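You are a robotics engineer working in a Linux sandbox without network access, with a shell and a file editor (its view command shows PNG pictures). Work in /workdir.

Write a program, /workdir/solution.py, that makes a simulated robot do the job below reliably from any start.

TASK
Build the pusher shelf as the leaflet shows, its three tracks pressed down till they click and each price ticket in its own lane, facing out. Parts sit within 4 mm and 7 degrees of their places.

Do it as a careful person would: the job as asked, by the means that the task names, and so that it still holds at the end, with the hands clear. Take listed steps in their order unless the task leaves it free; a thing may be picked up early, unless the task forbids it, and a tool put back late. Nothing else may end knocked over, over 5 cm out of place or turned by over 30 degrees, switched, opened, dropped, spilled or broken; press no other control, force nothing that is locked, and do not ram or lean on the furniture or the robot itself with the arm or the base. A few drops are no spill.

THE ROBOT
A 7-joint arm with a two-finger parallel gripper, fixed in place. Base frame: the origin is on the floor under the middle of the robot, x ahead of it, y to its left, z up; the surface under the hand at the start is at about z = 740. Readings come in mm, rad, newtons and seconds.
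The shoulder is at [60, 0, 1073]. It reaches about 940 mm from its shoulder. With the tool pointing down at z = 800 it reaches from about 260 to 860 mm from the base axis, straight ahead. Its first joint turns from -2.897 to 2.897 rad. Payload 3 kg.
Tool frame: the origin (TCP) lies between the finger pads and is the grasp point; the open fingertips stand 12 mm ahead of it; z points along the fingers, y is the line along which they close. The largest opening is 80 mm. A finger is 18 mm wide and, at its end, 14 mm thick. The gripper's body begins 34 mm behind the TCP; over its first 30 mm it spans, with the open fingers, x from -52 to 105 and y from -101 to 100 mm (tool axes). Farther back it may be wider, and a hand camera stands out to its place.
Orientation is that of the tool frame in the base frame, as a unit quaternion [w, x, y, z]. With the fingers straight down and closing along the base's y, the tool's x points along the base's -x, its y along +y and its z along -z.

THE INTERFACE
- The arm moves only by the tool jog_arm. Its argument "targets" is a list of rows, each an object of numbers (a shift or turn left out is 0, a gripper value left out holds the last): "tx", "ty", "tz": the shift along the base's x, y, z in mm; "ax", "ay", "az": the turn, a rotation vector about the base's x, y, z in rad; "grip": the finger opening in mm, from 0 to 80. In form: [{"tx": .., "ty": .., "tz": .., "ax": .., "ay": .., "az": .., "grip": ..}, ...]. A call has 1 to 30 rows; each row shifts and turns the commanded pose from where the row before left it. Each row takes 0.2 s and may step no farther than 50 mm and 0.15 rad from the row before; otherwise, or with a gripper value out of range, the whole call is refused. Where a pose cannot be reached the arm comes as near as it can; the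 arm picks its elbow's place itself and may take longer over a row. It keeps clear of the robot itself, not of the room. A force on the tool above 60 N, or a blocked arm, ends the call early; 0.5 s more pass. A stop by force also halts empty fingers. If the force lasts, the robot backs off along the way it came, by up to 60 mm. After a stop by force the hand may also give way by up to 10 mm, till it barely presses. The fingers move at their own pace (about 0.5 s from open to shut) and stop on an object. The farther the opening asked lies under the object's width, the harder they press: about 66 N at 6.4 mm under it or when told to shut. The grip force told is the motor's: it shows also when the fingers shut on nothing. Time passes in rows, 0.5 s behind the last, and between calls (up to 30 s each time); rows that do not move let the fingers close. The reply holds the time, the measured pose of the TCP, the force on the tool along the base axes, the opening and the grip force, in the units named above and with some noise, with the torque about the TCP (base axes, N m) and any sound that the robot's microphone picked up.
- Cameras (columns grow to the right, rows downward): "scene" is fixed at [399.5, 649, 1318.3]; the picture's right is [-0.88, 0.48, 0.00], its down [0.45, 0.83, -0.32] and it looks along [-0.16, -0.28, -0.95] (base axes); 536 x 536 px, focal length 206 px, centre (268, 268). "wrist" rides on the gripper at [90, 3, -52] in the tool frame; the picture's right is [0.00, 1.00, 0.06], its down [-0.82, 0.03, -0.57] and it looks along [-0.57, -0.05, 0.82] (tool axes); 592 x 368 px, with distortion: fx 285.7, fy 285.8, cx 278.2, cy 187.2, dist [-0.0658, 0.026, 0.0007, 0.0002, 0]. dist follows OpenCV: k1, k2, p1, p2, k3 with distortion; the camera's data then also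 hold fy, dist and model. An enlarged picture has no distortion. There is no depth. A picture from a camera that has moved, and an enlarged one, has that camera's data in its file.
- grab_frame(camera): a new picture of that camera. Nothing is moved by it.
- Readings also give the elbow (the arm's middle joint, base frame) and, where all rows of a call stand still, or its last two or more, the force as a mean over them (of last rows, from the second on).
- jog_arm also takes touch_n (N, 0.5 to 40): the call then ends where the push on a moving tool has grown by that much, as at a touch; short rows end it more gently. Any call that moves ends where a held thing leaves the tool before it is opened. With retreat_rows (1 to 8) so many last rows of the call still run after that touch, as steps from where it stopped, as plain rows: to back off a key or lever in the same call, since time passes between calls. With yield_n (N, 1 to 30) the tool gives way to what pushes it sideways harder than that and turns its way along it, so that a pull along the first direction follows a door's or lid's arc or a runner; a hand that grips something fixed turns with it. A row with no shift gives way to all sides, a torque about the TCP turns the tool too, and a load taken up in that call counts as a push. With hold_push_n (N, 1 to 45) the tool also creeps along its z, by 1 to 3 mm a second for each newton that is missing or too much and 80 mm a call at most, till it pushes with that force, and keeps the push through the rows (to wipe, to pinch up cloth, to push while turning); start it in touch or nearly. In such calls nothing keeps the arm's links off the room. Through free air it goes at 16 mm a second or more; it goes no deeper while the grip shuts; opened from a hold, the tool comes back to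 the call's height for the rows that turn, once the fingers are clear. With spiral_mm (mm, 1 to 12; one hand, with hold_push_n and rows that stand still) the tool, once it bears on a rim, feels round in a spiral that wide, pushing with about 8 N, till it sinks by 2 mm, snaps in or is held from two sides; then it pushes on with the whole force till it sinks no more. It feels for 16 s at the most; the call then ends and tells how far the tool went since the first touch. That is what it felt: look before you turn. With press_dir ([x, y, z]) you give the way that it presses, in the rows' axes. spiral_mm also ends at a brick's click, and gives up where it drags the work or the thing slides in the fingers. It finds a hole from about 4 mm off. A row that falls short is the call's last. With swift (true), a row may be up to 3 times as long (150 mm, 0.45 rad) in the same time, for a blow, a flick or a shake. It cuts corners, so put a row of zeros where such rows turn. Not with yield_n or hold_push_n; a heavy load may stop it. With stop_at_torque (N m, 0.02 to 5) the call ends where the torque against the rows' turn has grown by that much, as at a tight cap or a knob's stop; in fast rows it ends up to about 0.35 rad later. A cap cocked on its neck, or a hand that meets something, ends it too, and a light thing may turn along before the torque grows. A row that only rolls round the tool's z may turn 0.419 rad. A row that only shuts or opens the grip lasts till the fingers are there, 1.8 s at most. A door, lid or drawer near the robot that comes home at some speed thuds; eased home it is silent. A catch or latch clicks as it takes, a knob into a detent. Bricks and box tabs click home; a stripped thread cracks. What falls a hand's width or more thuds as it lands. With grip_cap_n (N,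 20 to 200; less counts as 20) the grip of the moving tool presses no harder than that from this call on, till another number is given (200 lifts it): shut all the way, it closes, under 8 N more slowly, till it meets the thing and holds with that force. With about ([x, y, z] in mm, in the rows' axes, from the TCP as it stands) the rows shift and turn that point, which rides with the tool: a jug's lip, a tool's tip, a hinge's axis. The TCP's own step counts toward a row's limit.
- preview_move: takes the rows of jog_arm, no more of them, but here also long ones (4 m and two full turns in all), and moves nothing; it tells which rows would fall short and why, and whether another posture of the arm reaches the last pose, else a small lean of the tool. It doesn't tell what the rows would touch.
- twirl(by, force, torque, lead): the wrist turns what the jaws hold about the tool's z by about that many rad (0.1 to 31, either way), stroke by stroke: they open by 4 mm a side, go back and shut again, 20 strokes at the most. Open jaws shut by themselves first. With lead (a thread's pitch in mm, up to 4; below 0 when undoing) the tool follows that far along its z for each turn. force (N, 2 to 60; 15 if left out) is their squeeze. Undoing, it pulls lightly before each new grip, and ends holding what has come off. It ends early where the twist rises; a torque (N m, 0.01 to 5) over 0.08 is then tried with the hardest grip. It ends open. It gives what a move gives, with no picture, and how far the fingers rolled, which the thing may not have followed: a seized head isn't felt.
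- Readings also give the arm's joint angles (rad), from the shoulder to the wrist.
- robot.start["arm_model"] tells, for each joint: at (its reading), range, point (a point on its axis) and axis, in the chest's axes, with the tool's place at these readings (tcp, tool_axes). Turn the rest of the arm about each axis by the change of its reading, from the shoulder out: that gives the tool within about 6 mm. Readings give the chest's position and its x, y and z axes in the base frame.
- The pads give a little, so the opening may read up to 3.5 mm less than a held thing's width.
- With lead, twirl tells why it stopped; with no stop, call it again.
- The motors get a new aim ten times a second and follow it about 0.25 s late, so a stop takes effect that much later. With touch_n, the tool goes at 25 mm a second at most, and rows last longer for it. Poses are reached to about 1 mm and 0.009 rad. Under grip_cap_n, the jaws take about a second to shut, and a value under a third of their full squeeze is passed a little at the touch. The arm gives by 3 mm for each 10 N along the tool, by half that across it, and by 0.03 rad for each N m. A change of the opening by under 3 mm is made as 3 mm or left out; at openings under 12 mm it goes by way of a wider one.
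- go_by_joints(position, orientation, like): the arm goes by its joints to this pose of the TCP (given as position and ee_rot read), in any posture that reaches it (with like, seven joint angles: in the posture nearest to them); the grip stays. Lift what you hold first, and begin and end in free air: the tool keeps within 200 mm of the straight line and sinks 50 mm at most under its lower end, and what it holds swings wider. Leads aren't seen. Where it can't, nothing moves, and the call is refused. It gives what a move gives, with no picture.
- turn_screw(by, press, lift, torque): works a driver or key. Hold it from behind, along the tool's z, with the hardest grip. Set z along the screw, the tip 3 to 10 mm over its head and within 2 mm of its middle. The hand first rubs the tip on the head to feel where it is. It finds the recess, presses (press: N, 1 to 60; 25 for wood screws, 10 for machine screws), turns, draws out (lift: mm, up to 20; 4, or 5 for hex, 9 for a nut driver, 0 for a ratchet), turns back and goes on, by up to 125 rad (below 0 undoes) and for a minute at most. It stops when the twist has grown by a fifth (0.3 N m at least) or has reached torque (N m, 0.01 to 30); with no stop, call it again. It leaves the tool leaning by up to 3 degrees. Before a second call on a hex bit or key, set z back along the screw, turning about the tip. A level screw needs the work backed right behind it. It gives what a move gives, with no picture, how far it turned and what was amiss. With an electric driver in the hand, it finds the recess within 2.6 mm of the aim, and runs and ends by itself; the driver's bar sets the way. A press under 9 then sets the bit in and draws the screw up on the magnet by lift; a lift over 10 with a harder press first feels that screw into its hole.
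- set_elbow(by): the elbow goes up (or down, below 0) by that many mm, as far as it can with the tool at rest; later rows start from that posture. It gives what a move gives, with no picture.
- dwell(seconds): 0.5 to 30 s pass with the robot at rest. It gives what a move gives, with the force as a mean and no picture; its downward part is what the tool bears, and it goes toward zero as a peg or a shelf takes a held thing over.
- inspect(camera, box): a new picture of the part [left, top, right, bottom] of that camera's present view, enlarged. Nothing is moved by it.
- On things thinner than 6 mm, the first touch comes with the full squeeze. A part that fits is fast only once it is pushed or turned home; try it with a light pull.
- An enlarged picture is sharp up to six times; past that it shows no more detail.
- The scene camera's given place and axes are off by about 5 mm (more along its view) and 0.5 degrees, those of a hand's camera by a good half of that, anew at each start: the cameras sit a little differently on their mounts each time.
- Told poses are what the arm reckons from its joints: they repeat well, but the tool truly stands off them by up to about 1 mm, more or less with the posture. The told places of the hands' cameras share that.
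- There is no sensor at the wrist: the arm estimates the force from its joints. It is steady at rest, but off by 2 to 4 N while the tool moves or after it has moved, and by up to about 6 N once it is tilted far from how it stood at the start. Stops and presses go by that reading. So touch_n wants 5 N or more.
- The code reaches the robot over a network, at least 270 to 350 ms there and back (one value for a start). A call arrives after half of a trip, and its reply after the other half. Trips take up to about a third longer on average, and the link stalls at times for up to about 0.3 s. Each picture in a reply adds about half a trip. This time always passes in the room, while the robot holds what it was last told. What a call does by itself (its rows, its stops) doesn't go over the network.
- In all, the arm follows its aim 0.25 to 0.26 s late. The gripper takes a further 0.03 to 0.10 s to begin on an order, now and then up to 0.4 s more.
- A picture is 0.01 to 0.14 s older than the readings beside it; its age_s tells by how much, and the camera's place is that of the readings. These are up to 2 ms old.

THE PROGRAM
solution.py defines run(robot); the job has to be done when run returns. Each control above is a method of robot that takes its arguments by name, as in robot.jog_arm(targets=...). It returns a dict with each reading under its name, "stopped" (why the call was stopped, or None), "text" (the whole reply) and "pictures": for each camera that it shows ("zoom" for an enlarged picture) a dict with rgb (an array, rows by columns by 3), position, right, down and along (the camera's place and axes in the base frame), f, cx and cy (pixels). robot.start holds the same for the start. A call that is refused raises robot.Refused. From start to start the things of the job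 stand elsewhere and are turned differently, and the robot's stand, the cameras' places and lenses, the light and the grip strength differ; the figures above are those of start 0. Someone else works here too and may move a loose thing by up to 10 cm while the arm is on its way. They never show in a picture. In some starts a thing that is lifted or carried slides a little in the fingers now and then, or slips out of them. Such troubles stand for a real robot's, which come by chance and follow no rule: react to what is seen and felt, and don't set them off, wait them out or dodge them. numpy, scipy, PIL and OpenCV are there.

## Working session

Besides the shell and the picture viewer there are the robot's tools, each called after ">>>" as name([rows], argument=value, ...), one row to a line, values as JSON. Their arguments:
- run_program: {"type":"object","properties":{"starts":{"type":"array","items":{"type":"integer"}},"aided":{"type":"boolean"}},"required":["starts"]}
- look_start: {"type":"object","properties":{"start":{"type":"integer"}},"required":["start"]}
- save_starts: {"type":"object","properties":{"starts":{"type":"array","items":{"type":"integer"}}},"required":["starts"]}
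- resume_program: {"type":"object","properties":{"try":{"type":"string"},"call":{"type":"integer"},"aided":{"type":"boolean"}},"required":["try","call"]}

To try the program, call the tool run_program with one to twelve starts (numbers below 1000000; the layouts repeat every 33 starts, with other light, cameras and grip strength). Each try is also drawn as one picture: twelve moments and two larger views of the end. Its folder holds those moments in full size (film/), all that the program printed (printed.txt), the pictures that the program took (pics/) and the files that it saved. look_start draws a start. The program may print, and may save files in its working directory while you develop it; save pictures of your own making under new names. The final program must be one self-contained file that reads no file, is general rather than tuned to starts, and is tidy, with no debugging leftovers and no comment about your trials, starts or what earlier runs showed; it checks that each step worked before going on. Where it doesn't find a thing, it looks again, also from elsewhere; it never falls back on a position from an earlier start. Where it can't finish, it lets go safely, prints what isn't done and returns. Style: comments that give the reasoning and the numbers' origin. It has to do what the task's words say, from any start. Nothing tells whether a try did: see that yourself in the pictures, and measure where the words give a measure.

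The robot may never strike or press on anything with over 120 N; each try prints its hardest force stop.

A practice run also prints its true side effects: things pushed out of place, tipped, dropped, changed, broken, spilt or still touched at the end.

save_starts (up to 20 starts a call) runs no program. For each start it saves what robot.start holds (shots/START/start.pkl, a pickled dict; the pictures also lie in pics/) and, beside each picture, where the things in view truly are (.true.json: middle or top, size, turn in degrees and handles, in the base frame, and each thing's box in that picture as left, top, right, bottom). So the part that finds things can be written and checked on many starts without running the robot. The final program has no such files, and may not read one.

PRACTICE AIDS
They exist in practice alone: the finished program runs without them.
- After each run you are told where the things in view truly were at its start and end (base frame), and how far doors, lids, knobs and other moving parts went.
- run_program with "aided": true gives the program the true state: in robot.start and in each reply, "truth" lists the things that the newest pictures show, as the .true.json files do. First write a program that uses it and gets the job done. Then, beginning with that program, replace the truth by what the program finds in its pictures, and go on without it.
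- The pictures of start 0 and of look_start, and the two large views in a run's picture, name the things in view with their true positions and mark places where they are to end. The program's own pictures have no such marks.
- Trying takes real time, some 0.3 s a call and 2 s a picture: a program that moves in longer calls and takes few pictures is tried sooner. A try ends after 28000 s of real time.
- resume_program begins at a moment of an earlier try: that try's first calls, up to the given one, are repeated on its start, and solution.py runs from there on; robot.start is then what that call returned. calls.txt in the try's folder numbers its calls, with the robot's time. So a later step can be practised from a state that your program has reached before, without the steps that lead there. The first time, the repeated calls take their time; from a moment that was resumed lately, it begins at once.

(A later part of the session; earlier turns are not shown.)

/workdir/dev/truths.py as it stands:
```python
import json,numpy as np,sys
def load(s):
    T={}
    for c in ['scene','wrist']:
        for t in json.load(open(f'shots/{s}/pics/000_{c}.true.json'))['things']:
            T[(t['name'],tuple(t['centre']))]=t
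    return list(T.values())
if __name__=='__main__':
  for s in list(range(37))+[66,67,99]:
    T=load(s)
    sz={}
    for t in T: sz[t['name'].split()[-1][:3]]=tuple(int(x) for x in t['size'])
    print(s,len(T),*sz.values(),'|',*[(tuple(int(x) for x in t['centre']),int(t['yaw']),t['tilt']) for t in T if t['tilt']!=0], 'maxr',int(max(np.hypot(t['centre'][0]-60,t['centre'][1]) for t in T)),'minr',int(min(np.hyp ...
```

```bash
cd /workdir; cat > dev/ortho.py <<'E'
import pickle,numpy as np,cv2,sys
sys.path.insert(0,'dev')
from truths import load
def proj(c,P):
    d=P-c['position']; z=d@c['along']; x=d@c['right']/z; y=d@c['down']/z
    if 'dist' in c:
        k1,k2,p1,p2,k3=c['dist']; r=x*x+y*y; g=1+k1*r+k2*r*r+k3*r**3
        x,y=x*g+2*p1*x*y+p2*(r+2*x*x),y*g+p1*(r+2*y*y)+2*p2*x*y
    u=c['cx']+c['f']*x; v=c['cy']+c.get('fy',c['f'])*y
    u[z<1]=-10
    return u,v
ims=[]
for s in range(33):
    d=pickle.load(open(f'shots/{s}/start.pkl','rb'))
    T=load(s)
    z=min(t['foot_top_z'][0] for t in T if 'stop' in t['name'])
    X,Y=np.meshgrid(np.arange(1100,-250,-3.),np.arange(1000,-750,-3.),indexing='ij')
    P=np.stack([X,Y,X*0+z],-1)
    c=d['pictures']['scene']
    u,v=proj(c,P)
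    im=cv2.remap(c['rgb'][:,:,::-1].copy(),u.astype('f4'),v.astype('f4'),cv2.INTER_CUBIC)
    cv2.circle(im,(int(1000/3),int(1040/3)),int(800/3),(0,0,255),1)
    cv2.putText(im,str(s),(5,25),0,0.9,(0,255,255),2)
    ims.append(im)
    print(s,z,*[(tuple(int(x) for x in t['centre']),int(t['yaw']),t['tilt'],[int(a-z) for a in t['foot_top_z']]) for t in T if 'track' in t['name']], [int(t['yaw']) for t in T if 'div' in t['name']])
ims+= [ims[0]*0]*3
for g in range(3):
    cv2.imwrite(f'pics/or{g}.jpg',cv2.resize(np.vstack([np.hstack(ims[g*12+i:g*12+i+4]) for i in range(0,12,4)]),None,fx=.85,fy=.85))
E
python3 dev/ortho.py
```

```text
0 750.0 ((217, 616, 768), 132, 0, [-1, 37]) ((81, 780, 755), 125, 90, [-10, 20]) ((133, 640, 768), -45, 0, [-1, 37]) [132, 132, 132, 132]
1 751.0 ((573, 480, 769), 102, 0, [0, 36]) ((561, 534, 769), 102, 0, [0, 36]) ((456, 632, 756), -68, 90, [-9, 20]) [102, 102, 102, 102]
2 751.0 ((597, 494, 768), 97, 0, [0, 33]) ((590, 545, 768), 97, 0, [0, 33]) ((643, 680, 760), 98, 88, [-9, 27]) [97, 97, 97, 97]
3 756.0 ((430, 492, 774), 109, 0, [0, 36]) ((485, 579, 774), 103, 0, [0, 36]) ((476, 699, 767), 102, 90, [-9, 31]) [103, 103, 103, 103]
4 759.0 ((619, 495, 778), 92, 0, [0, 38]) ((617, 555, 778), 92, 0, [0, 38]) ((571, 707, 765), -70, 90, [-10, 21]) [92, 92, 92, 92]
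5 743.0 ((429, 499, 759), 110, 0, [0, 33]) ((447, 568, 760), 105, 0, [0, 33]) ((403, 707, 748), 75, 90, [-8, 18]) [105, 105, 105, 105]
6 759.0 ((468, 578, 776), -66, 0, [-1, 35]) ((468, 768, 764), 85, 90, [-9, 19]) ((417, 641, 776), 102, 0, [-1, 35]) [102, 102, 102, 102]
7 743.0 ((-90, 769, 748), -36, 90, [-9, 19]) ((139, 732, 760), 99, 0, [-1, 35]) ((39, 774, 760), 125, 0, [0, 35]) [125, 125, 125, 125]
8 748.0 ((544, 294, 765), 90, 0, [0, 33]) ((544, 346, 765), 90, 0, [0, 33]) ((515, 461, 758), 90, 88, [-8, 28]) [90, 90, 90, 90]
9 753.0 ((171, 651, 770), 146, 0, [0, 34]) ((127, 681, 770), 146, 0, [0, 34]) ((85, 757, 765), 146, 85, [-9, 34]) [146, 146, 146, 146]
10 748.0 ((589, 543, 765), 115, 0, [-1, 36]) ((565, 594, 765), 115, 0, [-1, 36]) ((489, 694, 753), -71, 90, [-10, 19]) [115, 115, 115, 115]
11 742.0 ((542, 546, 759), 114, 0, [-1, 34]) ((520, 596, 759), 114, 0, [-1, 34]) ((453, 655, 753), 114, 81, [-11, 34]) [114, 114, 114, 114]
12 748.0 ((378, 671, 764), 125, 0, [-1, 32]) ((408, 756, 764), -81, 0, [-1, 32]) ((236, 774, 757), 126, 89, [-9, 27]) [125, 125, 125, 125]
13 741.0 ((609, 465, 758), 85, 0, [-1, 35]) ((614, 520, 758), 85, 0, [-1, 35]) ((669, 604, 752), 85, 86, [-10, 33]) [85, 85, 85, 85]
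14 751.0 ((550, 430, 768), 98, 0, [-1, 35]) ((542, 486, 768), 98, 0, [-1, 35]) ((431, 620, 756), -107, 90, [-10, 19]) [98, 98, 98, 98]
15 740.0 ((271, 679, 758), -67, 0, [-1, 37]) ((461, 518, 745), -149, 90, [-10, 20]) ((44, 690, 745), -42, 90, [-10, 20]) [125, 125, 125, 125]
16 752.0 ((405, 637, 771), 89, 0, [0, 38]) ((407, 696, 771), 89, 0, [0, 38]) ((451, 779, 769), -116, 5, [-11, 45]) [-91, 89, 89, 89]
17 746.0 ((163, 597, 762), 135, 0, [0, 32]) ((127, 633, 762), 135, 0, [0, 32]) ((58, 816, 751), -78, 90, [-8, 18]) [135, 135, 135, 135]
18 746.0 ((496, 447, 764), 102, 0, [-1, 37]) ((484, 505, 764), 102, 0, [-1, 37]) ((436, 668, 751), -75, 90, [-10, 20]) [102, -79, 102, 102]
19 739.0 ((285, 603, 757), 132, 0, [0, 36]) ((248, 644, 757), 132, 0, [0, 36]) ((274, 824, 744), 132, 90, [-9, 19]) [132, 132, 132, 132]
20 759.0 ((643, 330, 776), 84, 0, [-1, 35]) ((649, 385, 776), 84, 0, [-1, 35]) ((716, 486, 769), 84, 95, [-11, 31]) [84, 84, 84, 84]
21 742.0 ((616, 490, 759), 95, 0, [0, 34]) ((611, 543, 759), 95, 0, [0, 34]) ((563, 660, 752), 95, 89, [-9, 29]) [95, 95, 95, 95]
22 745.0 ((664, 377, 764), 96, 0, [0, 37]) ((658, 435, 764), 96, 0, [0, 37]) ((672, 568, 756), 96, 92, [-10, 32]) [96, 96, 96, 96]
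23 741.0 ((703, -41, 758), 42, 0, [0, 35]) ((744, -4, 758), 42, 0, [0, 35]) ((808, 124, 751), 42, 88, [-9, 29]) [42, -138, 42, 42]
24 750.0 ((185, 650, 768), 123, 0, [0, 37]) ((154, 699, 768), 123, 0, [0, 37]) ((23, 764, 755), -64, 90, [-9, 20]) [123, 123, -57, 123]
25 746.0 ((694, 338, 764), 83, 0, [0, 36]) ((700, 394, 764), 83, 0, [0, 36]) ((765, 533, 751), -117, 90, [-9, 20]) [83, 83, 83, 83]
26 750.0 ((125, 715, 769), 115, 0, [-1, 38]) ((204, 678, 769), -65, 6, [-11, 50]) ((17, 777, 755), 115, 90, [-10, 20]) [128, 128, 128, 128]
27 748.0 ((340, 719, 764), 130, 0, [-1, 33]) ((307, 758, 764), 130, 0, [-1, 33]) ((280, 853, 758), 130, 86, [-9, 30]) [130, 130, 130, 130]
28 755.0 ((799, 323, 760), -168, 90, [-9, 20]) ((595, 564, 773), 101, 0, [-1, 36]) ((619, 686, 760), -78, 90, [-9, 20]) [101, 101, 101, 101]
29 749.0 ((251, 744, 765), 131, 0, [-1, 33]) ((162, 745, 765), 136, 0, [-1, 33]) ((24, 783, 754), -39, 90, [-9, 18]) [131, 131, 131, 131]
30 758.0 ((331, 696, 775), 126, 0, [0, 34]) ((161, 791, 763), -48, 90, [-8, 18]) ((314, 781, 775), 118, 0, [0, 34]) [126, 126, 126, 126]
31 748.0 ((526, 569, 764), -72, 0, [0, 33]) ((504, 736, 753), -72, 90, [-9, 18]) ((459, 638, 764), 100, 0, [0, 33]) [100, 100, 100, 100]
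32 748.0 ((480, 384, 765), 115, 0, [0, 34]) ((425, 412, 765), -66, 0, [0, 34]) ((419, 541, 758), 115, 89, [-9, 30]) [115, 115, 115, 115]
```

View /workdir/pics/or1.jpg

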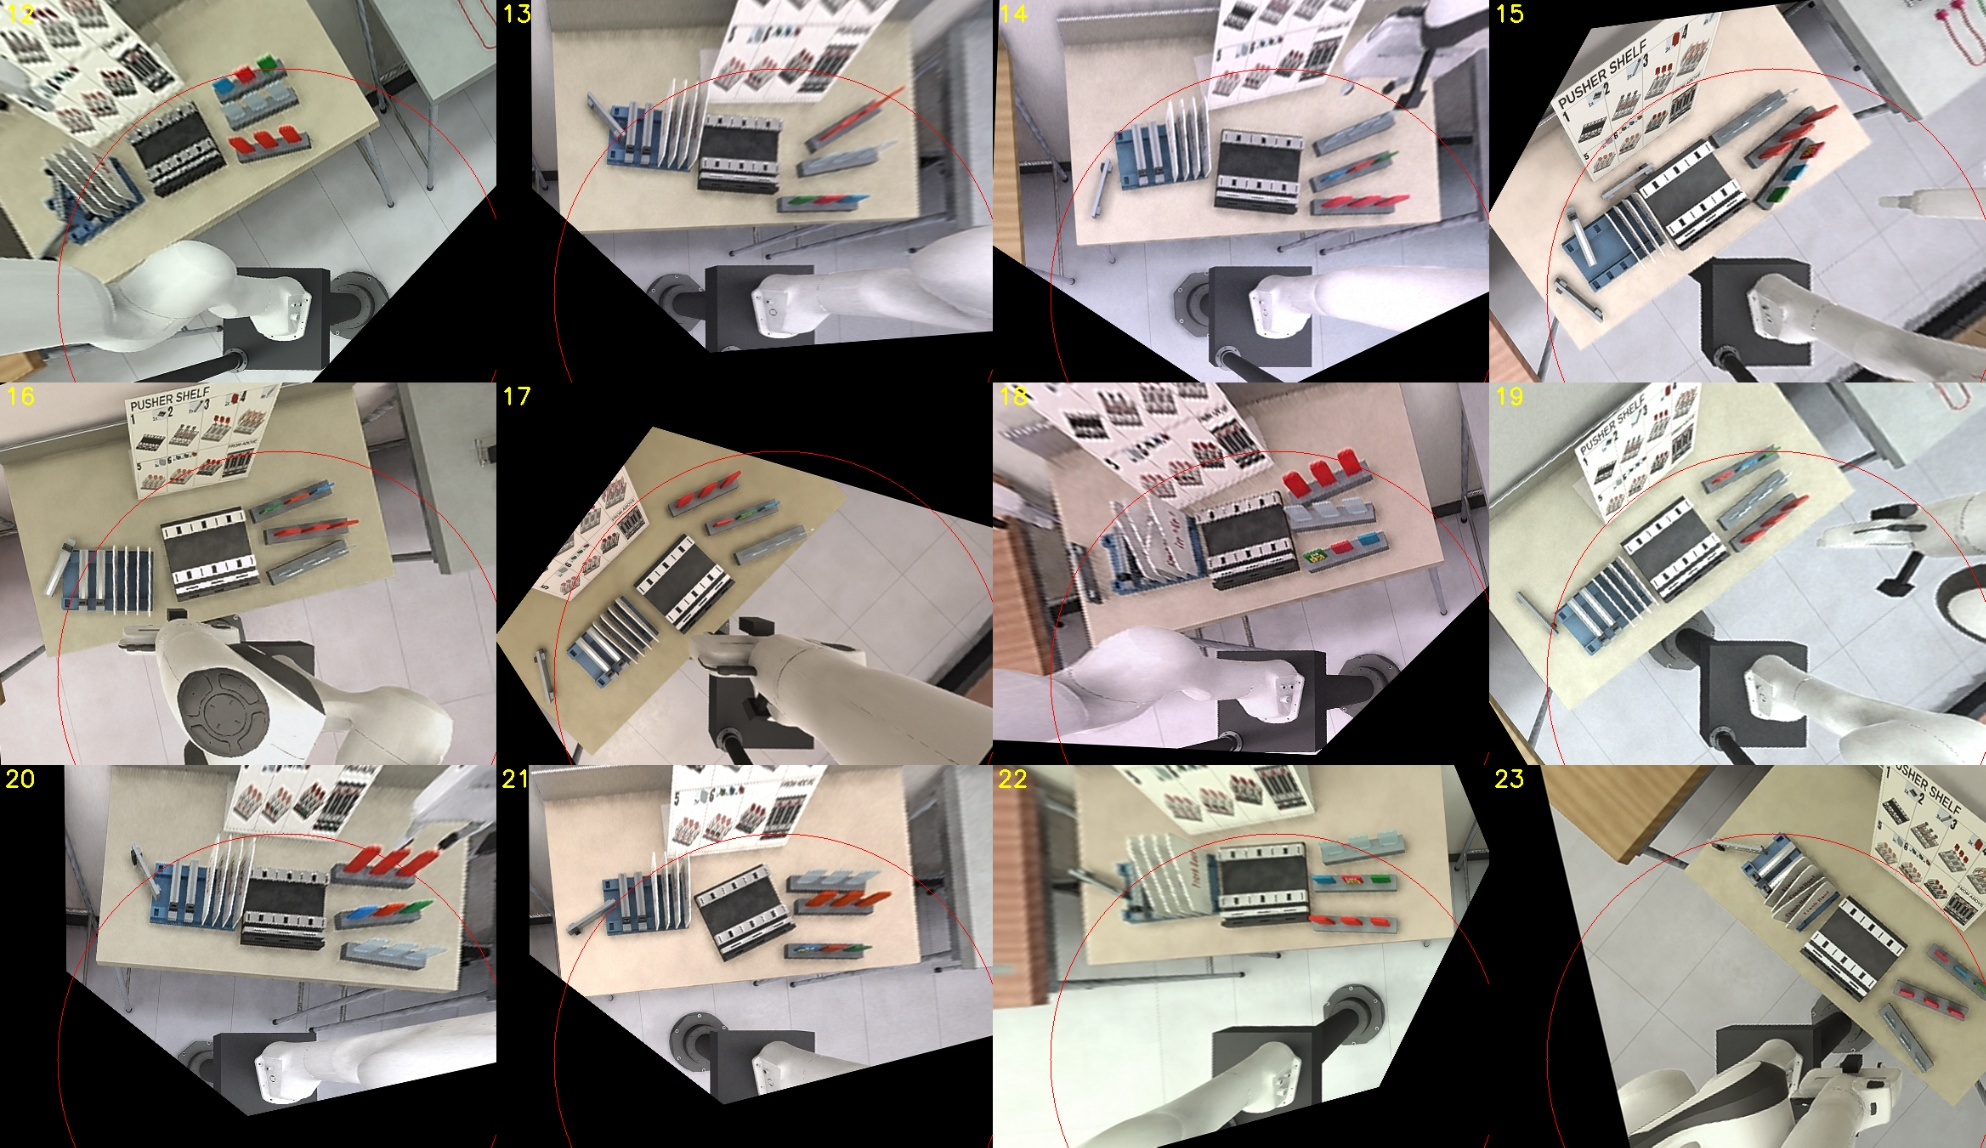

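View /workdir/pics/or2.jpg

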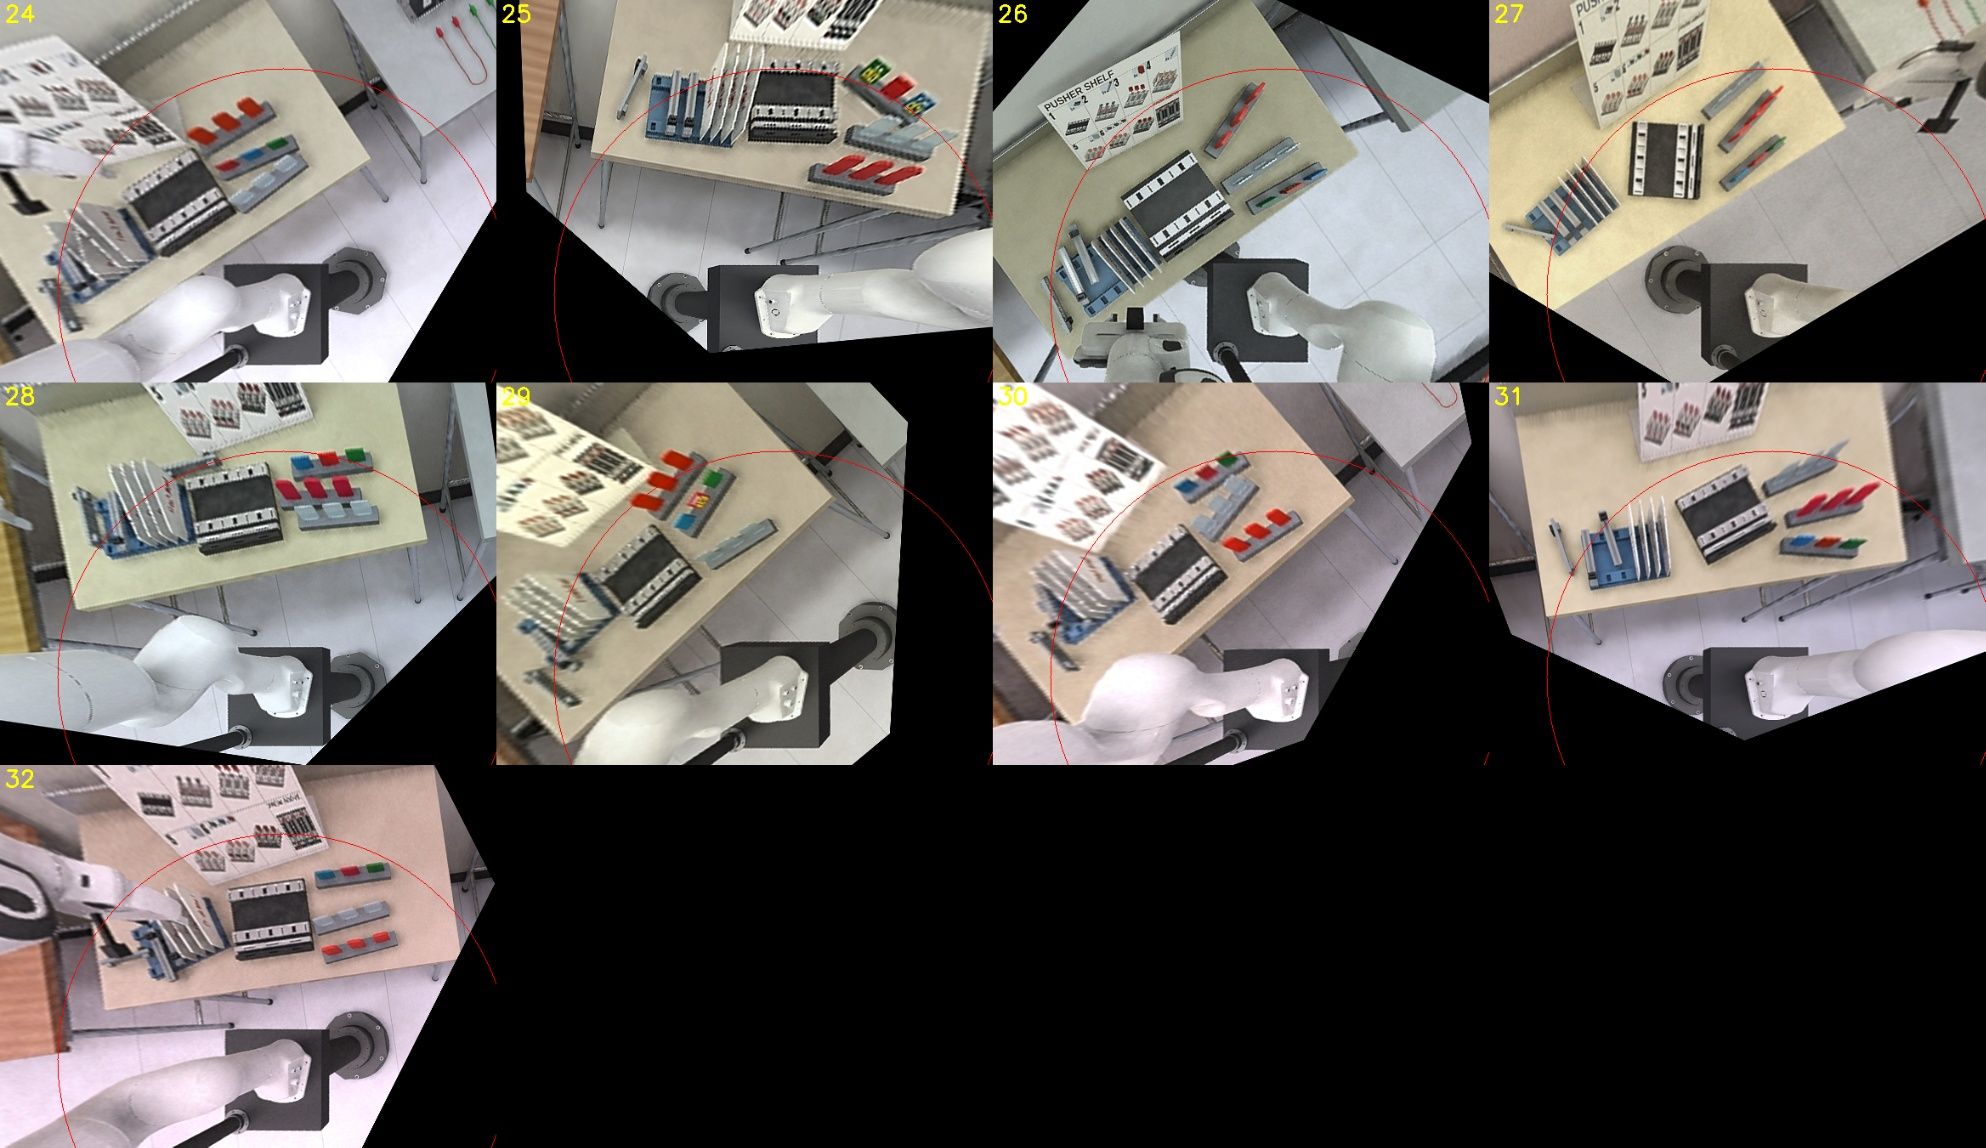

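```bash
cd /workdir; cat > dev/xlib.py <<'E'
import numpy as np, cv2, pickle, time
from scipy.spatial.transform import Rotation as Rot
def quat_R(q): return Rot.from_quat([q[1],q[2],q[3],q[0]]).as_matrix()
def Rz(a): return Rot.from_rotvec([0,0,a]).as_matrix()
def Ry(a): return Rot.from_rotvec([0,a,0]).as_matrix()
def Rx(a): return Rot.from_rotvec([a,0,0]).as_matrix()
DOWN=np.diag([-1.,1,-1])
rad=np.radians
class A:
    def __init__(s,robot):
        s.r=robot; s.take(robot.start); s.n=0
    def take(s,o):
        s.o=o; s.p=np.array(o['position'],float); s.R=quat_R(o['ee_rot']); return o
    def go(s,p,R=None,grip=None,step=45,**k):
        if R is None: R=s.R
        d=np.array(p,float)-s.p; w=Rot.from_matrix(R@s.R.T).as_rotvec()
        n=int(max(1,np.ceil(np.linalg.norm(d)/step),np.ceil(np.linalg.norm(w)/.14)))
        row=dict(zip(['tx','ty','tz','ax','ay','az'],map(float,np.r_[d,w]/n)))
        if grip is not None: row['grip']=grip
        while n>0:
            o=s.take(s.r.jog_arm(targets=[row]*min(n,30),**k)); n-=30
        print('go',np.round(p,1),'->',s.p,np.round(Rot.from_matrix(R@s.R.T).as_rotvec(),3),o['stopped'],o['ft_force'],o['joint angles'],'t',o['time'],list(o['pictures']))
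        return o
    def shot(s,name,box=None,cam='wrist'):
        o=s.r.grab_frame(camera=cam) if box is None else s.r.inspect(camera=cam,box=[int(b) for b in box])
        pickle.dump(o,open(name+'.pkl','wb'))
        return o
E
cat dev/xlib.py > solution.py; cat >> solution.py <<'E'
def run(robot):
    a=A(robot)
    print([t for t in robot.start.get('truth',[])][:1])
    o=a.shot('s_leaf',[0,290,240,530],'scene'); print(o['text']); print({k:(v if k!='rgb' else v.shape) for k,v in o['pictures']['zoom'].items()})
    a.shot('s_base',[130,195,280,345],'scene')
    a.shot('s_rack',[240,230,420,380],'scene')
    R=Rz(rad(38))@DOWN
    o=a.go([430,300,1000],R); print(o['text']); print(o.keys())
    o=a.shot('w1'); print(o['text'])
    o=a.go([500,380,1050],Rz(rad(38))@Ry(-.5)@DOWN)
    a.shot('w2')
    o=a.shot('w2z',[100,0,500,368]);print({k:(v if k!='rgb' else v.shape) for k,v in o['pictures']['zoom'].items()})
    o=a.shot('w2z2',[0,0,592,368]);print({k:(v if k!='rgb' else v.shape) for k,v in o['pictures']['zoom'].items()})
    o=a.shot('w2z3',[200,100,300,200]);print({k:(v if k!='rgb' else v.shape) for k,v in o['pictures']['zoom'].items()})
    print(robot.preview_move(targets=[{'tx':500}])['text'])
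E
```

```text
(no output)
```

>>> run_program(starts=[0], aided=true)

```text
start 0: the program ran to its end; ended at 9 s after 11 calls; force stops 0; side effects: none; picture: runs/004_start0/film.png
truly, at the start (base frame, mm): lane divider middle [327.0, 496.0, 798.0], turned 132.0 degrees; lane divider middle [302.0, 523.0, 798.0], turned 132.0 degrees; lane divider middle [277.0, 550.0, 798.0], turned 132.0 degrees; lane divider middle [252.0, 578.0, 798.0], turned 132.0 degrees; pusher paddle middle [579.0, 164.0, 788.0], turned -54.0 degrees; pusher paddle middle [635.0, 90.0, 788.0], turned 127.0 degrees; pusher paddle middle [691.0, 16.0, 788.0], turned 127.0 degrees; lane stop middle [659.0, 251.0, 782.0], turned 125.0 degrees; lane stop middle [712.0, 176.0, 782.0], turned 125.0 degrees; lane stop middle [766.0, 100.0, 782.0], turned -53.0 degrees; chuck price ticket middle [582.0, -59.0, 774.0], turned 125.0 degrees; round price ticket middle [476.0, 94.0, 774.0], turned -57.0 degrees; lean price ticket middle [529.0, 18.0, 774.0], turned 125.0 degrees; pusher track middle [217.0, 616.0, 768.0], turned 132.0 degrees; pusher track middle [81.0, 780.0, 755.0], turned 125.0 degrees; pusher track middle [133.0, 640.0, 768.0], turned -45.0 degrees
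truly, at the end (base frame, mm): lane divider middle [327.0, 496.0, 798.0], turned 132.0 degrees; lane divider middle [302.0, 523.0, 798.0], turned 132.0 degrees; lane divider middle [277.0, 550.0, 798.0], turned 132.0 degrees; lane divider middle [252.0, 578.0, 798.0], turned 132.0 degrees; pusher paddle middle [579.0, 164.0, 788.0], turned -54.0 degrees; pusher paddle middle [635.0, 90.0, 788.0], turned 127.0 degrees; pusher paddle middle [691.0, 16.0, 788.0], turned 127.0 degrees; lane stop middle [659.0, 251.0, 782.0], turned 125.0 degrees; lane stop middle [712.0, 176.0, 782.0], turned 125.0 degrees; lane stop middle [766.0, 100.0, 782.0], turned -53.0 degrees; pusher track middle [217.0, 616.0, 768.0], turned 132.0 degrees; pusher track middle [81.0, 780.0, 755.0], turned 125.0 degrees; pusher track middle [133.0, 640.0, 768.0], turned -45.0 degrees; shelf pan middle [444.0, 353.0, 753.0], turned -49.0 degrees; leaflet middle [748.0, 543.0, 874.0], turned -49.0 degrees; stop holder middle [712.0, 176.0, 751.0], turned -55.0 degrees
[{'name': 'lane divider', 'centre': [327.0, 496.0, 798.0], 'size': [4.0, 221.0, 96.0], 'yaw': 132.0, 'tilt': 0, 'foot_top_z': [749.0, 846.0]}]
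2.23 times; it has an f, cx and cy of its own
{'position': array([ 399.5,  649. , 1318.3]), 'right': array([-0.8775,  0.4796,  0.    ]), 'down': array([ 0.4537,  0.8302, -0.3239]), 'along': array([-0.1553, -0.2842, -0.9461]), 'f': 459.8, 'cx': 598.5, 'cy': -49.1, 'age_s': 0.077, 'rgb': (536, 536, 3)}
go [ 430  300 1000] -> [430.  300.  999.5] [0.002 0.001 0.001] None [0.2, 1.1, -0.8] [1.009, -0.124, -0.325, 2.403, -0.054, 0.859, 0.059] t 3.7 []
time: 3.7
position: [430.0, 300.0, 999.5]
ee_rot: [0.0, -0.325, 0.946, -0.001]
ft_force: [0.2, 1.1, -0.8]
wrist_torque: [-0.26, 0.07, -0.06]
gripper_width: 80.0
finger_force: 0.0
joint angles: [1.009, -0.124, -0.325, 2.403, -0.054, 0.859, 0.059]
elbow: [103.0, 19.2, 1396.0]
joints allow a turn about the tool's z of: [1.92, -3.665]
chest position: [0.0, 0.0, 1073.1]
chest axes: [[1.0, -0.0001, 0.0], [0.0001, 1.0, 0.0], [0.0, 0.0, 1.0]]
dict_keys(['stopped', 'text', 'time', 'position', 'ee_rot', 'ft_force', 'wrist_torque', 'gripper_width', 'finger_force', 'joint angles', 'elbow', "joints allow a turn about the tool's z of", 'chest position', 'chest axes', 'truth', 'pictures'])
taken
go [ 500  380 1050] -> [ 500.   380.9 1050.6] [ 0.002 -0.001 -0.001] None [-1.2, 0.3, -2.0] [0.998, -0.045, -0.288, 2.363, -0.101, 0.326, 0.129] t 5.8 []
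{'position': array([ 415.5,  319.9, 1052.9]), 'right': array([-0.595 ,  0.8022, -0.0503]), 'down': array([0.334 , 0.3036, 0.8924]), 'along': array([ 0.731 ,  0.5141, -0.4485]), 'f': 278.0, 'cx': 273.5, 'cy': 190.2, 'age_s': 0.028, 'rgb': (373, 592, 3)}
{'position': array([ 415.5,  319.9, 1052.9]), 'right': array([-0.595 ,  0.8022, -0.0503]), 'down': array([0.334 , 0.3037, 0.8923]), 'along': array([ 0.731 ,  0.5141, -0.4486]), 'f': 273.8, 'cx': 278.2, 'cy': 190.1, 'age_s': 0.05, 'rgb': (373, 592, 3)}
{'position': array([ 415.5,  319.9, 1052.9]), 'right': array([-0.595 ,  0.8022, -0.0503]), 'down': array([0.3341, 0.3037, 0.8923]), 'along': array([ 0.731 ,  0.5141, -0.4486]), 'f': 1055.5, 'cx': 401.5, 'cy': 325.7, 'age_s': 0.033, 'rgb': (373, 592, 3)}
would fall short: row 1 (row 1: the arm is stretched; short by 142.0 mm and 0.0 rad; no clear posture reaches the last pose from here)
```

```bash
cd /workdir; ls -R runs/004_start0 | head -50; cat runs/004_start0/calls.txt; cat > dev/mont.py <<'E'
import sys,pickle,cv2,numpy as np
# mont.py out cols scale files...
out,cols,sc=sys.argv[1],int(sys.argv[2]),float(sys.argv[3])
ims=[]
for f in sys.argv[4:]:
    if f.endswith('.pkl'):
        o=pickle.load(open(f,'rb')); im=list(o['pictures'].values())[0]['rgb'][:,:,::-1]
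    else: im=cv2.imread(f)
    if sc<0: im=im[::-1,::-1]
    im=cv2.resize(im,None,fx=abs(sc),fy=abs(sc),interpolation=cv2.INTER_CUBIC if abs(sc)>1 else cv2.INTER_AREA)
    cv2.putText(im,f.split('/')[-1][:-4],(3,14),0,.5,(0,255,255),1)
    ims.append(im)
H=max(i.shape[0] for i in ims);W=max(i.shape[1] for i in ims)
ims=[np.pad(i,((0,H-i.shape[0]),(0,W-i.shape[1]),(0,0))) for i in ims]
while len(ims)%cols: ims.append(ims[0]*0)
cv2.imwrite(out,np.vstack([np.hstack(ims[i:i+cols]) for i in range(0,len(ims),cols)]))
E
R=runs/004_start0; python3 dev/mont.py pics/m.jpg 3 -1 $R/s_leaf.pkl $R/s_base.pkl $R/s_rack.pkl $R/w1.pkl $R/w2.pkl $R/w2z3.pkl; python3 -c "
import pickle
for f in ['w1','w2','s_base','s_rack']:
  for t in pickle.load(open('$R/'+f+'.pkl','rb'))['truth']:
    if not any(k in t['name'] for k in ['divider','paddle','lane stop','price','track']) or 'holder' in t['name'] or 'rack' in t['name'].split(): print(f,t)"
```

```text
runs/004_start0:
calls.txt
film
film.png
pics
printed.txt
s_base.pkl
s_leaf.pkl
s_rack.pkl
solution.py
w1.pkl
w2.pkl
w2z.pkl
w2z2.pkl
w2z3.pkl

runs/004_start0/film:
00_0s.png
01_0s.png
02_0s.png
03_6s.png
04_6s.png
05_6s.png
06_6s.png
07_6s.png
08_6s.png
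09_9s.png
10_9s.png
11_9s.png

runs/004_start0/pics:
000_scene.json
000_scene.png
000_wrist.json
000_wrist.png
001_zoom.json
001_zoom.png
002_zoom.json
002_zoom.png
003_zoom.json
003_zoom.png
005_wrist.json
005_wrist.png
008_wrist.json
008_wrist.png
009_zoom.json
009_zoom.png
010_zoom.json
010_zoom.png
011_zoom.json
1 0.2 s inspect
2 0.7 s inspect
3 1.2 s inspect
4 3.7 s jog_arm
5 4.0 s grab_frame
6 5.8 s jog_arm
7 6.2 s grab_frame
8 6.7 s inspect
9 7.3 s inspect
10 7.9 s inspect
11 8.4 s preview_move
```

View /workdir/pics/m.jpg

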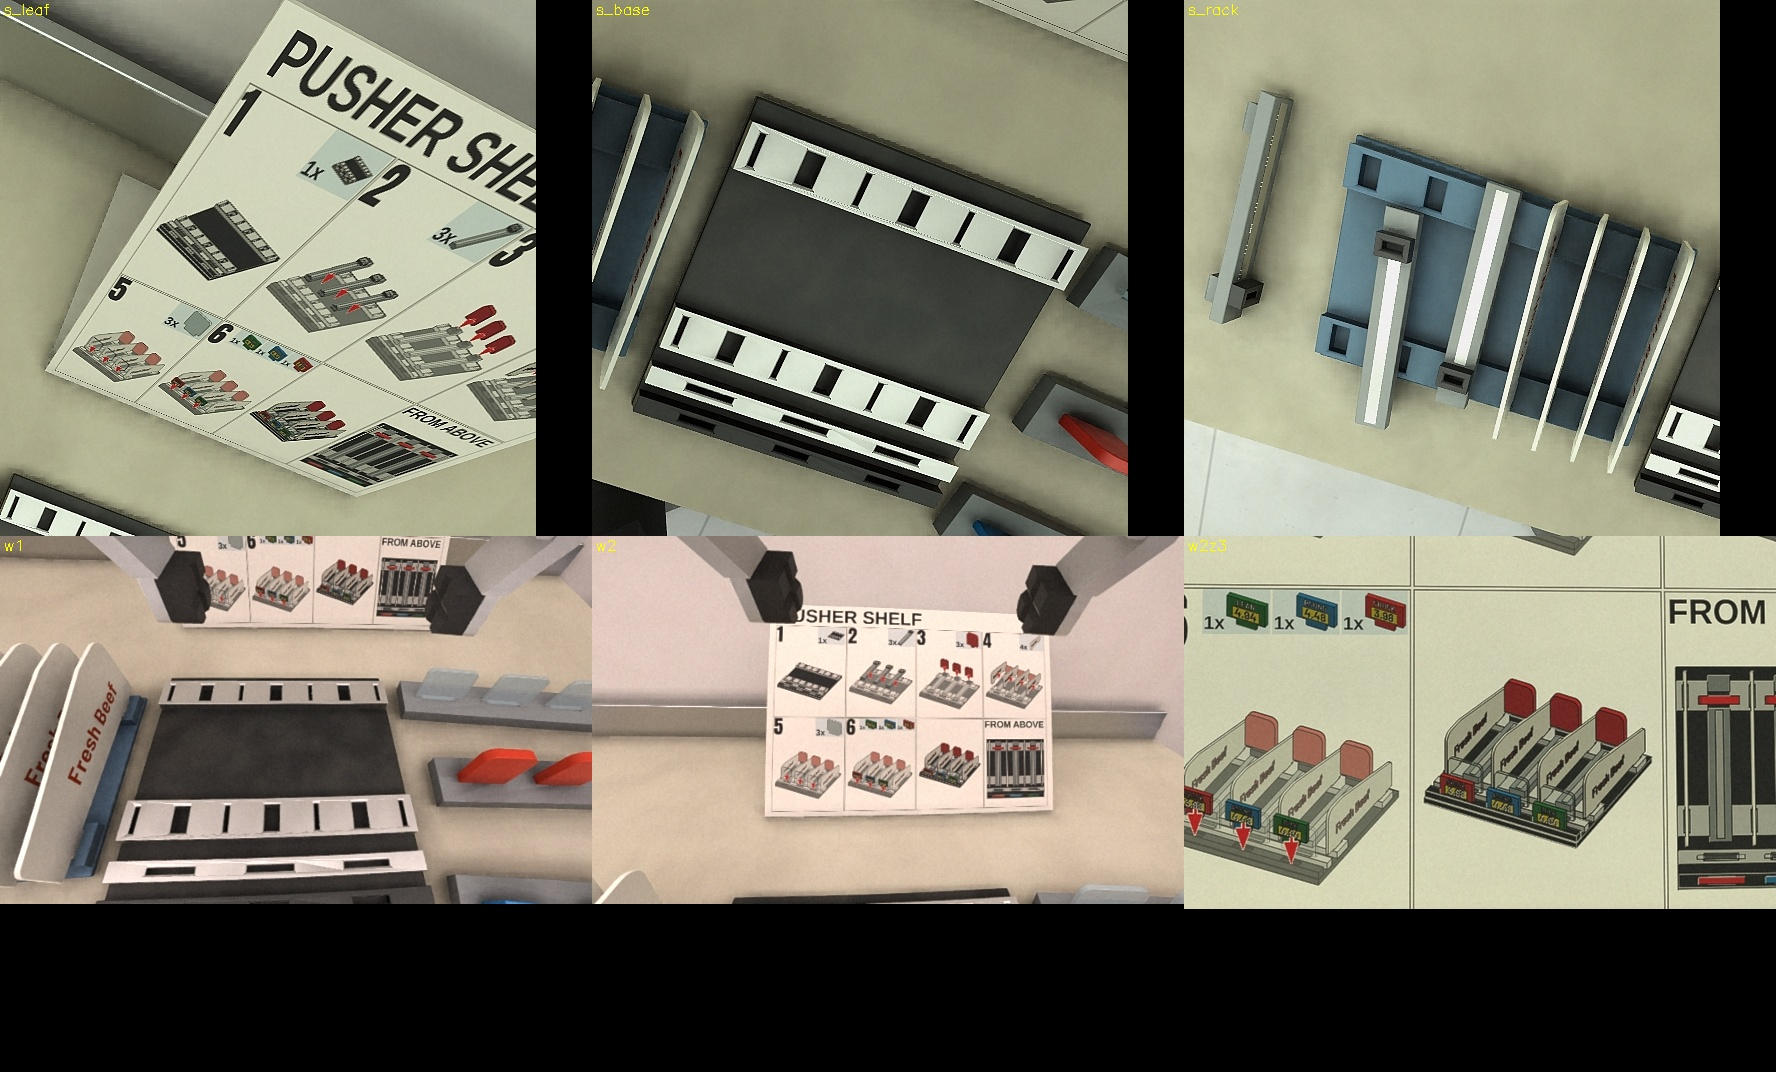

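```bash
cd /workdir; python3 -c "
import pickle
for f in ['w1','w2','s_base','s_rack']:
  print(f,[t['name'] for t in pickle.load(open('runs/004_start0/'+f+'.pkl','rb'))['truth']])"
cat dev/xlib.py > solution.py; cat >> solution.py <<'E'
def run(robot):
    a=A(robot)
    o=a.go([500,380,1050],Rz(rad(38))@Ry(-.5)@DOWN)
    for i,(x,y) in enumerate([(338,228),(204,228),(338,140),(204,140)]):
        a.shot(f'l{i}',[x-75,y-48,x+75,y+48])
    a.shot('l4',[255,195,350,255]);a.shot('l5',[120,105,215,165])
    a.shot('s1',[350,280,440,370],'scene')
    a.shot('s2',[90,140,180,230],'scene')
    a.shot('s3',[50,190,140,280],'scene')
    # views of the lying track
    a.go([81,780,900],Rz(rad(125))@DOWN);a.shot('t1',[0,0,592,368])
    a.go([110,740,850],Rz(rad(125))@Ry(.4)@DOWN);a.shot('t2',[0,0,592,368])
    a.go([81,780,880],Rz(rad(35))@DOWN);a.shot('t3',[0,0,592,368])
    a.go([200,600,1000],Rz(rad(42))@Ry(.5)@DOWN);a.shot('r1',[0,0,592,368])
    a.go([390,310,950],Rz(rad(41))@Ry(.6)@DOWN);a.shot('b1',[0,0,592,368]);a.shot('b1z',[100,60,460,310])
    a.go([560,40,880],Rz(rad(35))@DOWN);a.shot('h1',[0,0,592,368])
    a.go([660,110,900],Rz(rad(35))@DOWN);a.shot('h2',[0,0,592,368])
    a.go([730,190,900],Rz(rad(35))@DOWN);a.shot('h3',[0,0,592,368])
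    a.go([450,350,1250],Rz(rad(38))@Ry(.2)@DOWN);a.shot('top')
E
```

```text
w1 ['lane divider', 'lane divider', 'lane divider', 'lane divider', 'pusher paddle', 'pusher paddle', 'pusher paddle', 'lane stop', 'lane stop', 'lane stop', 'chuck price ticket', 'round price ticket', 'lean price ticket', 'pusher track', 'pusher track', 'pusher track']
w2 ['lane divider', 'lane divider', 'lane divider', 'lane divider', 'pusher paddle', 'pusher paddle', 'pusher paddle', 'lane stop', 'lane stop', 'lane stop', 'chuck price ticket', 'round price ticket', 'lean price ticket', 'pusher track', 'pusher track', 'pusher track']
s_base ['lane divider', 'lane divider', 'lane divider', 'lane divider', 'pusher paddle', 'pusher paddle', 'pusher paddle', 'lane stop', 'lane stop', 'lane stop', 'chuck price ticket', 'round price ticket', 'lean price ticket', 'pusher track', 'pusher track', 'pusher track']
s_rack ['lane divider', 'lane divider', 'lane divider', 'lane divider', 'pusher paddle', 'pusher paddle', 'pusher paddle', 'lane stop', 'lane stop', 'lane stop', 'chuck price ticket', 'round price ticket', 'lean price ticket', 'pusher track', 'pusher track', 'pusher track']
```

>>> run_program(starts=[0], aided=true)

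```text
start 0: the program ran to its end; ended at 35 s after 29 calls; force stops 0; side effects: none; picture: runs/005_start0/film.png
truly, at the start (base frame, mm): lane divider middle [327.0, 496.0, 798.0], turned 132.0 degrees; lane divider middle [302.0, 523.0, 798.0], turned 132.0 degrees; lane divider middle [277.0, 550.0, 798.0], turned 132.0 degrees; lane divider middle [252.0, 578.0, 798.0], turned 132.0 degrees; pusher paddle middle [579.0, 164.0, 788.0], turned -54.0 degrees; pusher paddle middle [635.0, 90.0, 788.0], turned 127.0 degrees; pusher paddle middle [691.0, 16.0, 788.0], turned 127.0 degrees; lane stop middle [659.0, 251.0, 782.0], turned 125.0 degrees; lane stop middle [712.0, 176.0, 782.0], turned 125.0 degrees; lane stop middle [766.0, 100.0, 782.0], turned -53.0 degrees; chuck price ticket middle [582.0, -59.0, 774.0], turned 125.0 degrees; round price ticket middle [476.0, 94.0, 774.0], turned -57.0 degrees; lean price ticket middle [529.0, 18.0, 774.0], turned 125.0 degrees; pusher track middle [217.0, 616.0, 768.0], turned 132.0 degrees; pusher track middle [81.0, 780.0, 755.0], turned 125.0 degrees; pusher track middle [133.0, 640.0, 768.0], turned -45.0 degrees
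truly, at the end (base frame, mm): lane divider middle [327.0, 496.0, 798.0], turned 132.0 degrees; lane divider middle [302.0, 523.0, 798.0], turned 132.0 degrees; lane divider middle [277.0, 550.0, 798.0], turned 132.0 degrees; lane divider middle [252.0, 578.0, 798.0], turned 132.0 degrees; pusher paddle middle [579.0, 164.0, 788.0], turned -54.0 degrees; pusher paddle middle [635.0, 90.0, 788.0], turned 127.0 degrees; pusher paddle middle [691.0, 16.0, 788.0], turned 127.0 degrees; lane stop middle [659.0, 251.0, 782.0], turned 125.0 degrees; lane stop middle [712.0, 176.0, 782.0], turned 125.0 degrees; lane stop middle [766.0, 100.0, 782.0], turned -53.0 degrees; chuck price ticket middle [582.0, -59.0, 774.0], turned 125.0 degrees; round price ticket middle [476.0, 94.0, 774.0], turned -57.0 degrees; lean price ticket middle [529.0, 18.0, 774.0], turned 125.0 degrees; pusher track middle [217.0, 616.0, 768.0], turned 132.0 degrees; pusher track middle [81.0, 780.0, 755.0], turned 125.0 degrees; pusher track middle [133.0, 640.0, 768.0], turned -45.0 degrees
go [ 500  380 1050] -> [ 500.3  379.7 1050.3] [-0.    -0.006 -0.004] None [-1.4, 0.6, -1.5] [0.983, -0.045, -0.274, 2.365, -0.086, 0.325, 0.112] t 2.1 []
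go [ 81 780 900] -> [ 81.8 781.  899.6] [-0.008  0.006  0.   ] None [-1.7, 1.1, -1.5] [1.447, 0.972, 0.169, 1.018, -0.159, 1.155, -0.574] t 10.7 []
go [110 740 850] -> [110.2 737.1 850.7] [-0.004 -0.008  0.001] None [0.2, -0.6, -1.6] [1.677, 1.386, -0.483, 0.394, 0.237, 1.712, -0.686] t 13.8 []
go [ 81 780 880] -> [110.7 736.9 851.2] [ 0.428 -0.08  -1.549] None [0.9, 0.5, -1.5] [1.676, 1.384, -0.483, 0.396, 0.236, 1.712, -0.688] t 15.4 []
go [ 200  600 1000] -> [199.4 600.4 999.5] [0.    0.002 0.002] None [-0.1, 1.4, -0.3] [1.772, 0.668, -0.703, 1.408, 0.579, 1.705, 0.281] t 19.2 []
go [390 310 950] -> [389.9 310.  949.7] [-0.002 -0.004 -0.002] None [0.3, 0.6, -0.3] [1.644, 0.391, -0.962, 2.047, 0.267, 1.492, -0.206] t 22.2 []
go [560  40 880] -> [561.6  41.  880.2] [0.005 0.006 0.005] None [-0.1, 0.4, -0.8] [1.096, 0.351, -0.979, 2.37, 0.497, 0.627, -0.873] t 26.3 []
go [660 110 900] -> [659.4 109.8 899.8] [-0.    -0.006 -0.003] None [-0.6, 0.6, -1.9] [0.965, 0.583, -0.843, 1.958, 0.574, 0.862, -0.801] t 28.2 []
go [730 190 900] -> [729.8 188.4 901.2] [-0.001 -0.003 -0.   ] None [0.2, 0.7, -1.7] [0.85, 0.789, -0.73, 1.566, 0.592, 1.019, -0.661] t 30.9 []
go [ 450  350 1250] -> [ 450.3  349.7 1250. ] [-0.004  0.008 -0.   ] None [-0.2, 0.8, -0.9] [1.573, 0.054, -0.876, 1.532, 0.047, 1.768, 0.035] t 34.7 []
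```

```bash
cd /workdir; R=runs/005_start0; python3 dev/mont.py pics/m.jpg 3 -1 $R/l{0,1,2,3,4,5}.pkl $R/{t1,t2,r1,b1,b1z,top,h1,h2,h3}.pkl;  python3 dev/mont.py pics/m2.jpg 3 -1 $R/s{1,2,3}.pkl
```

```text
(no output)
```

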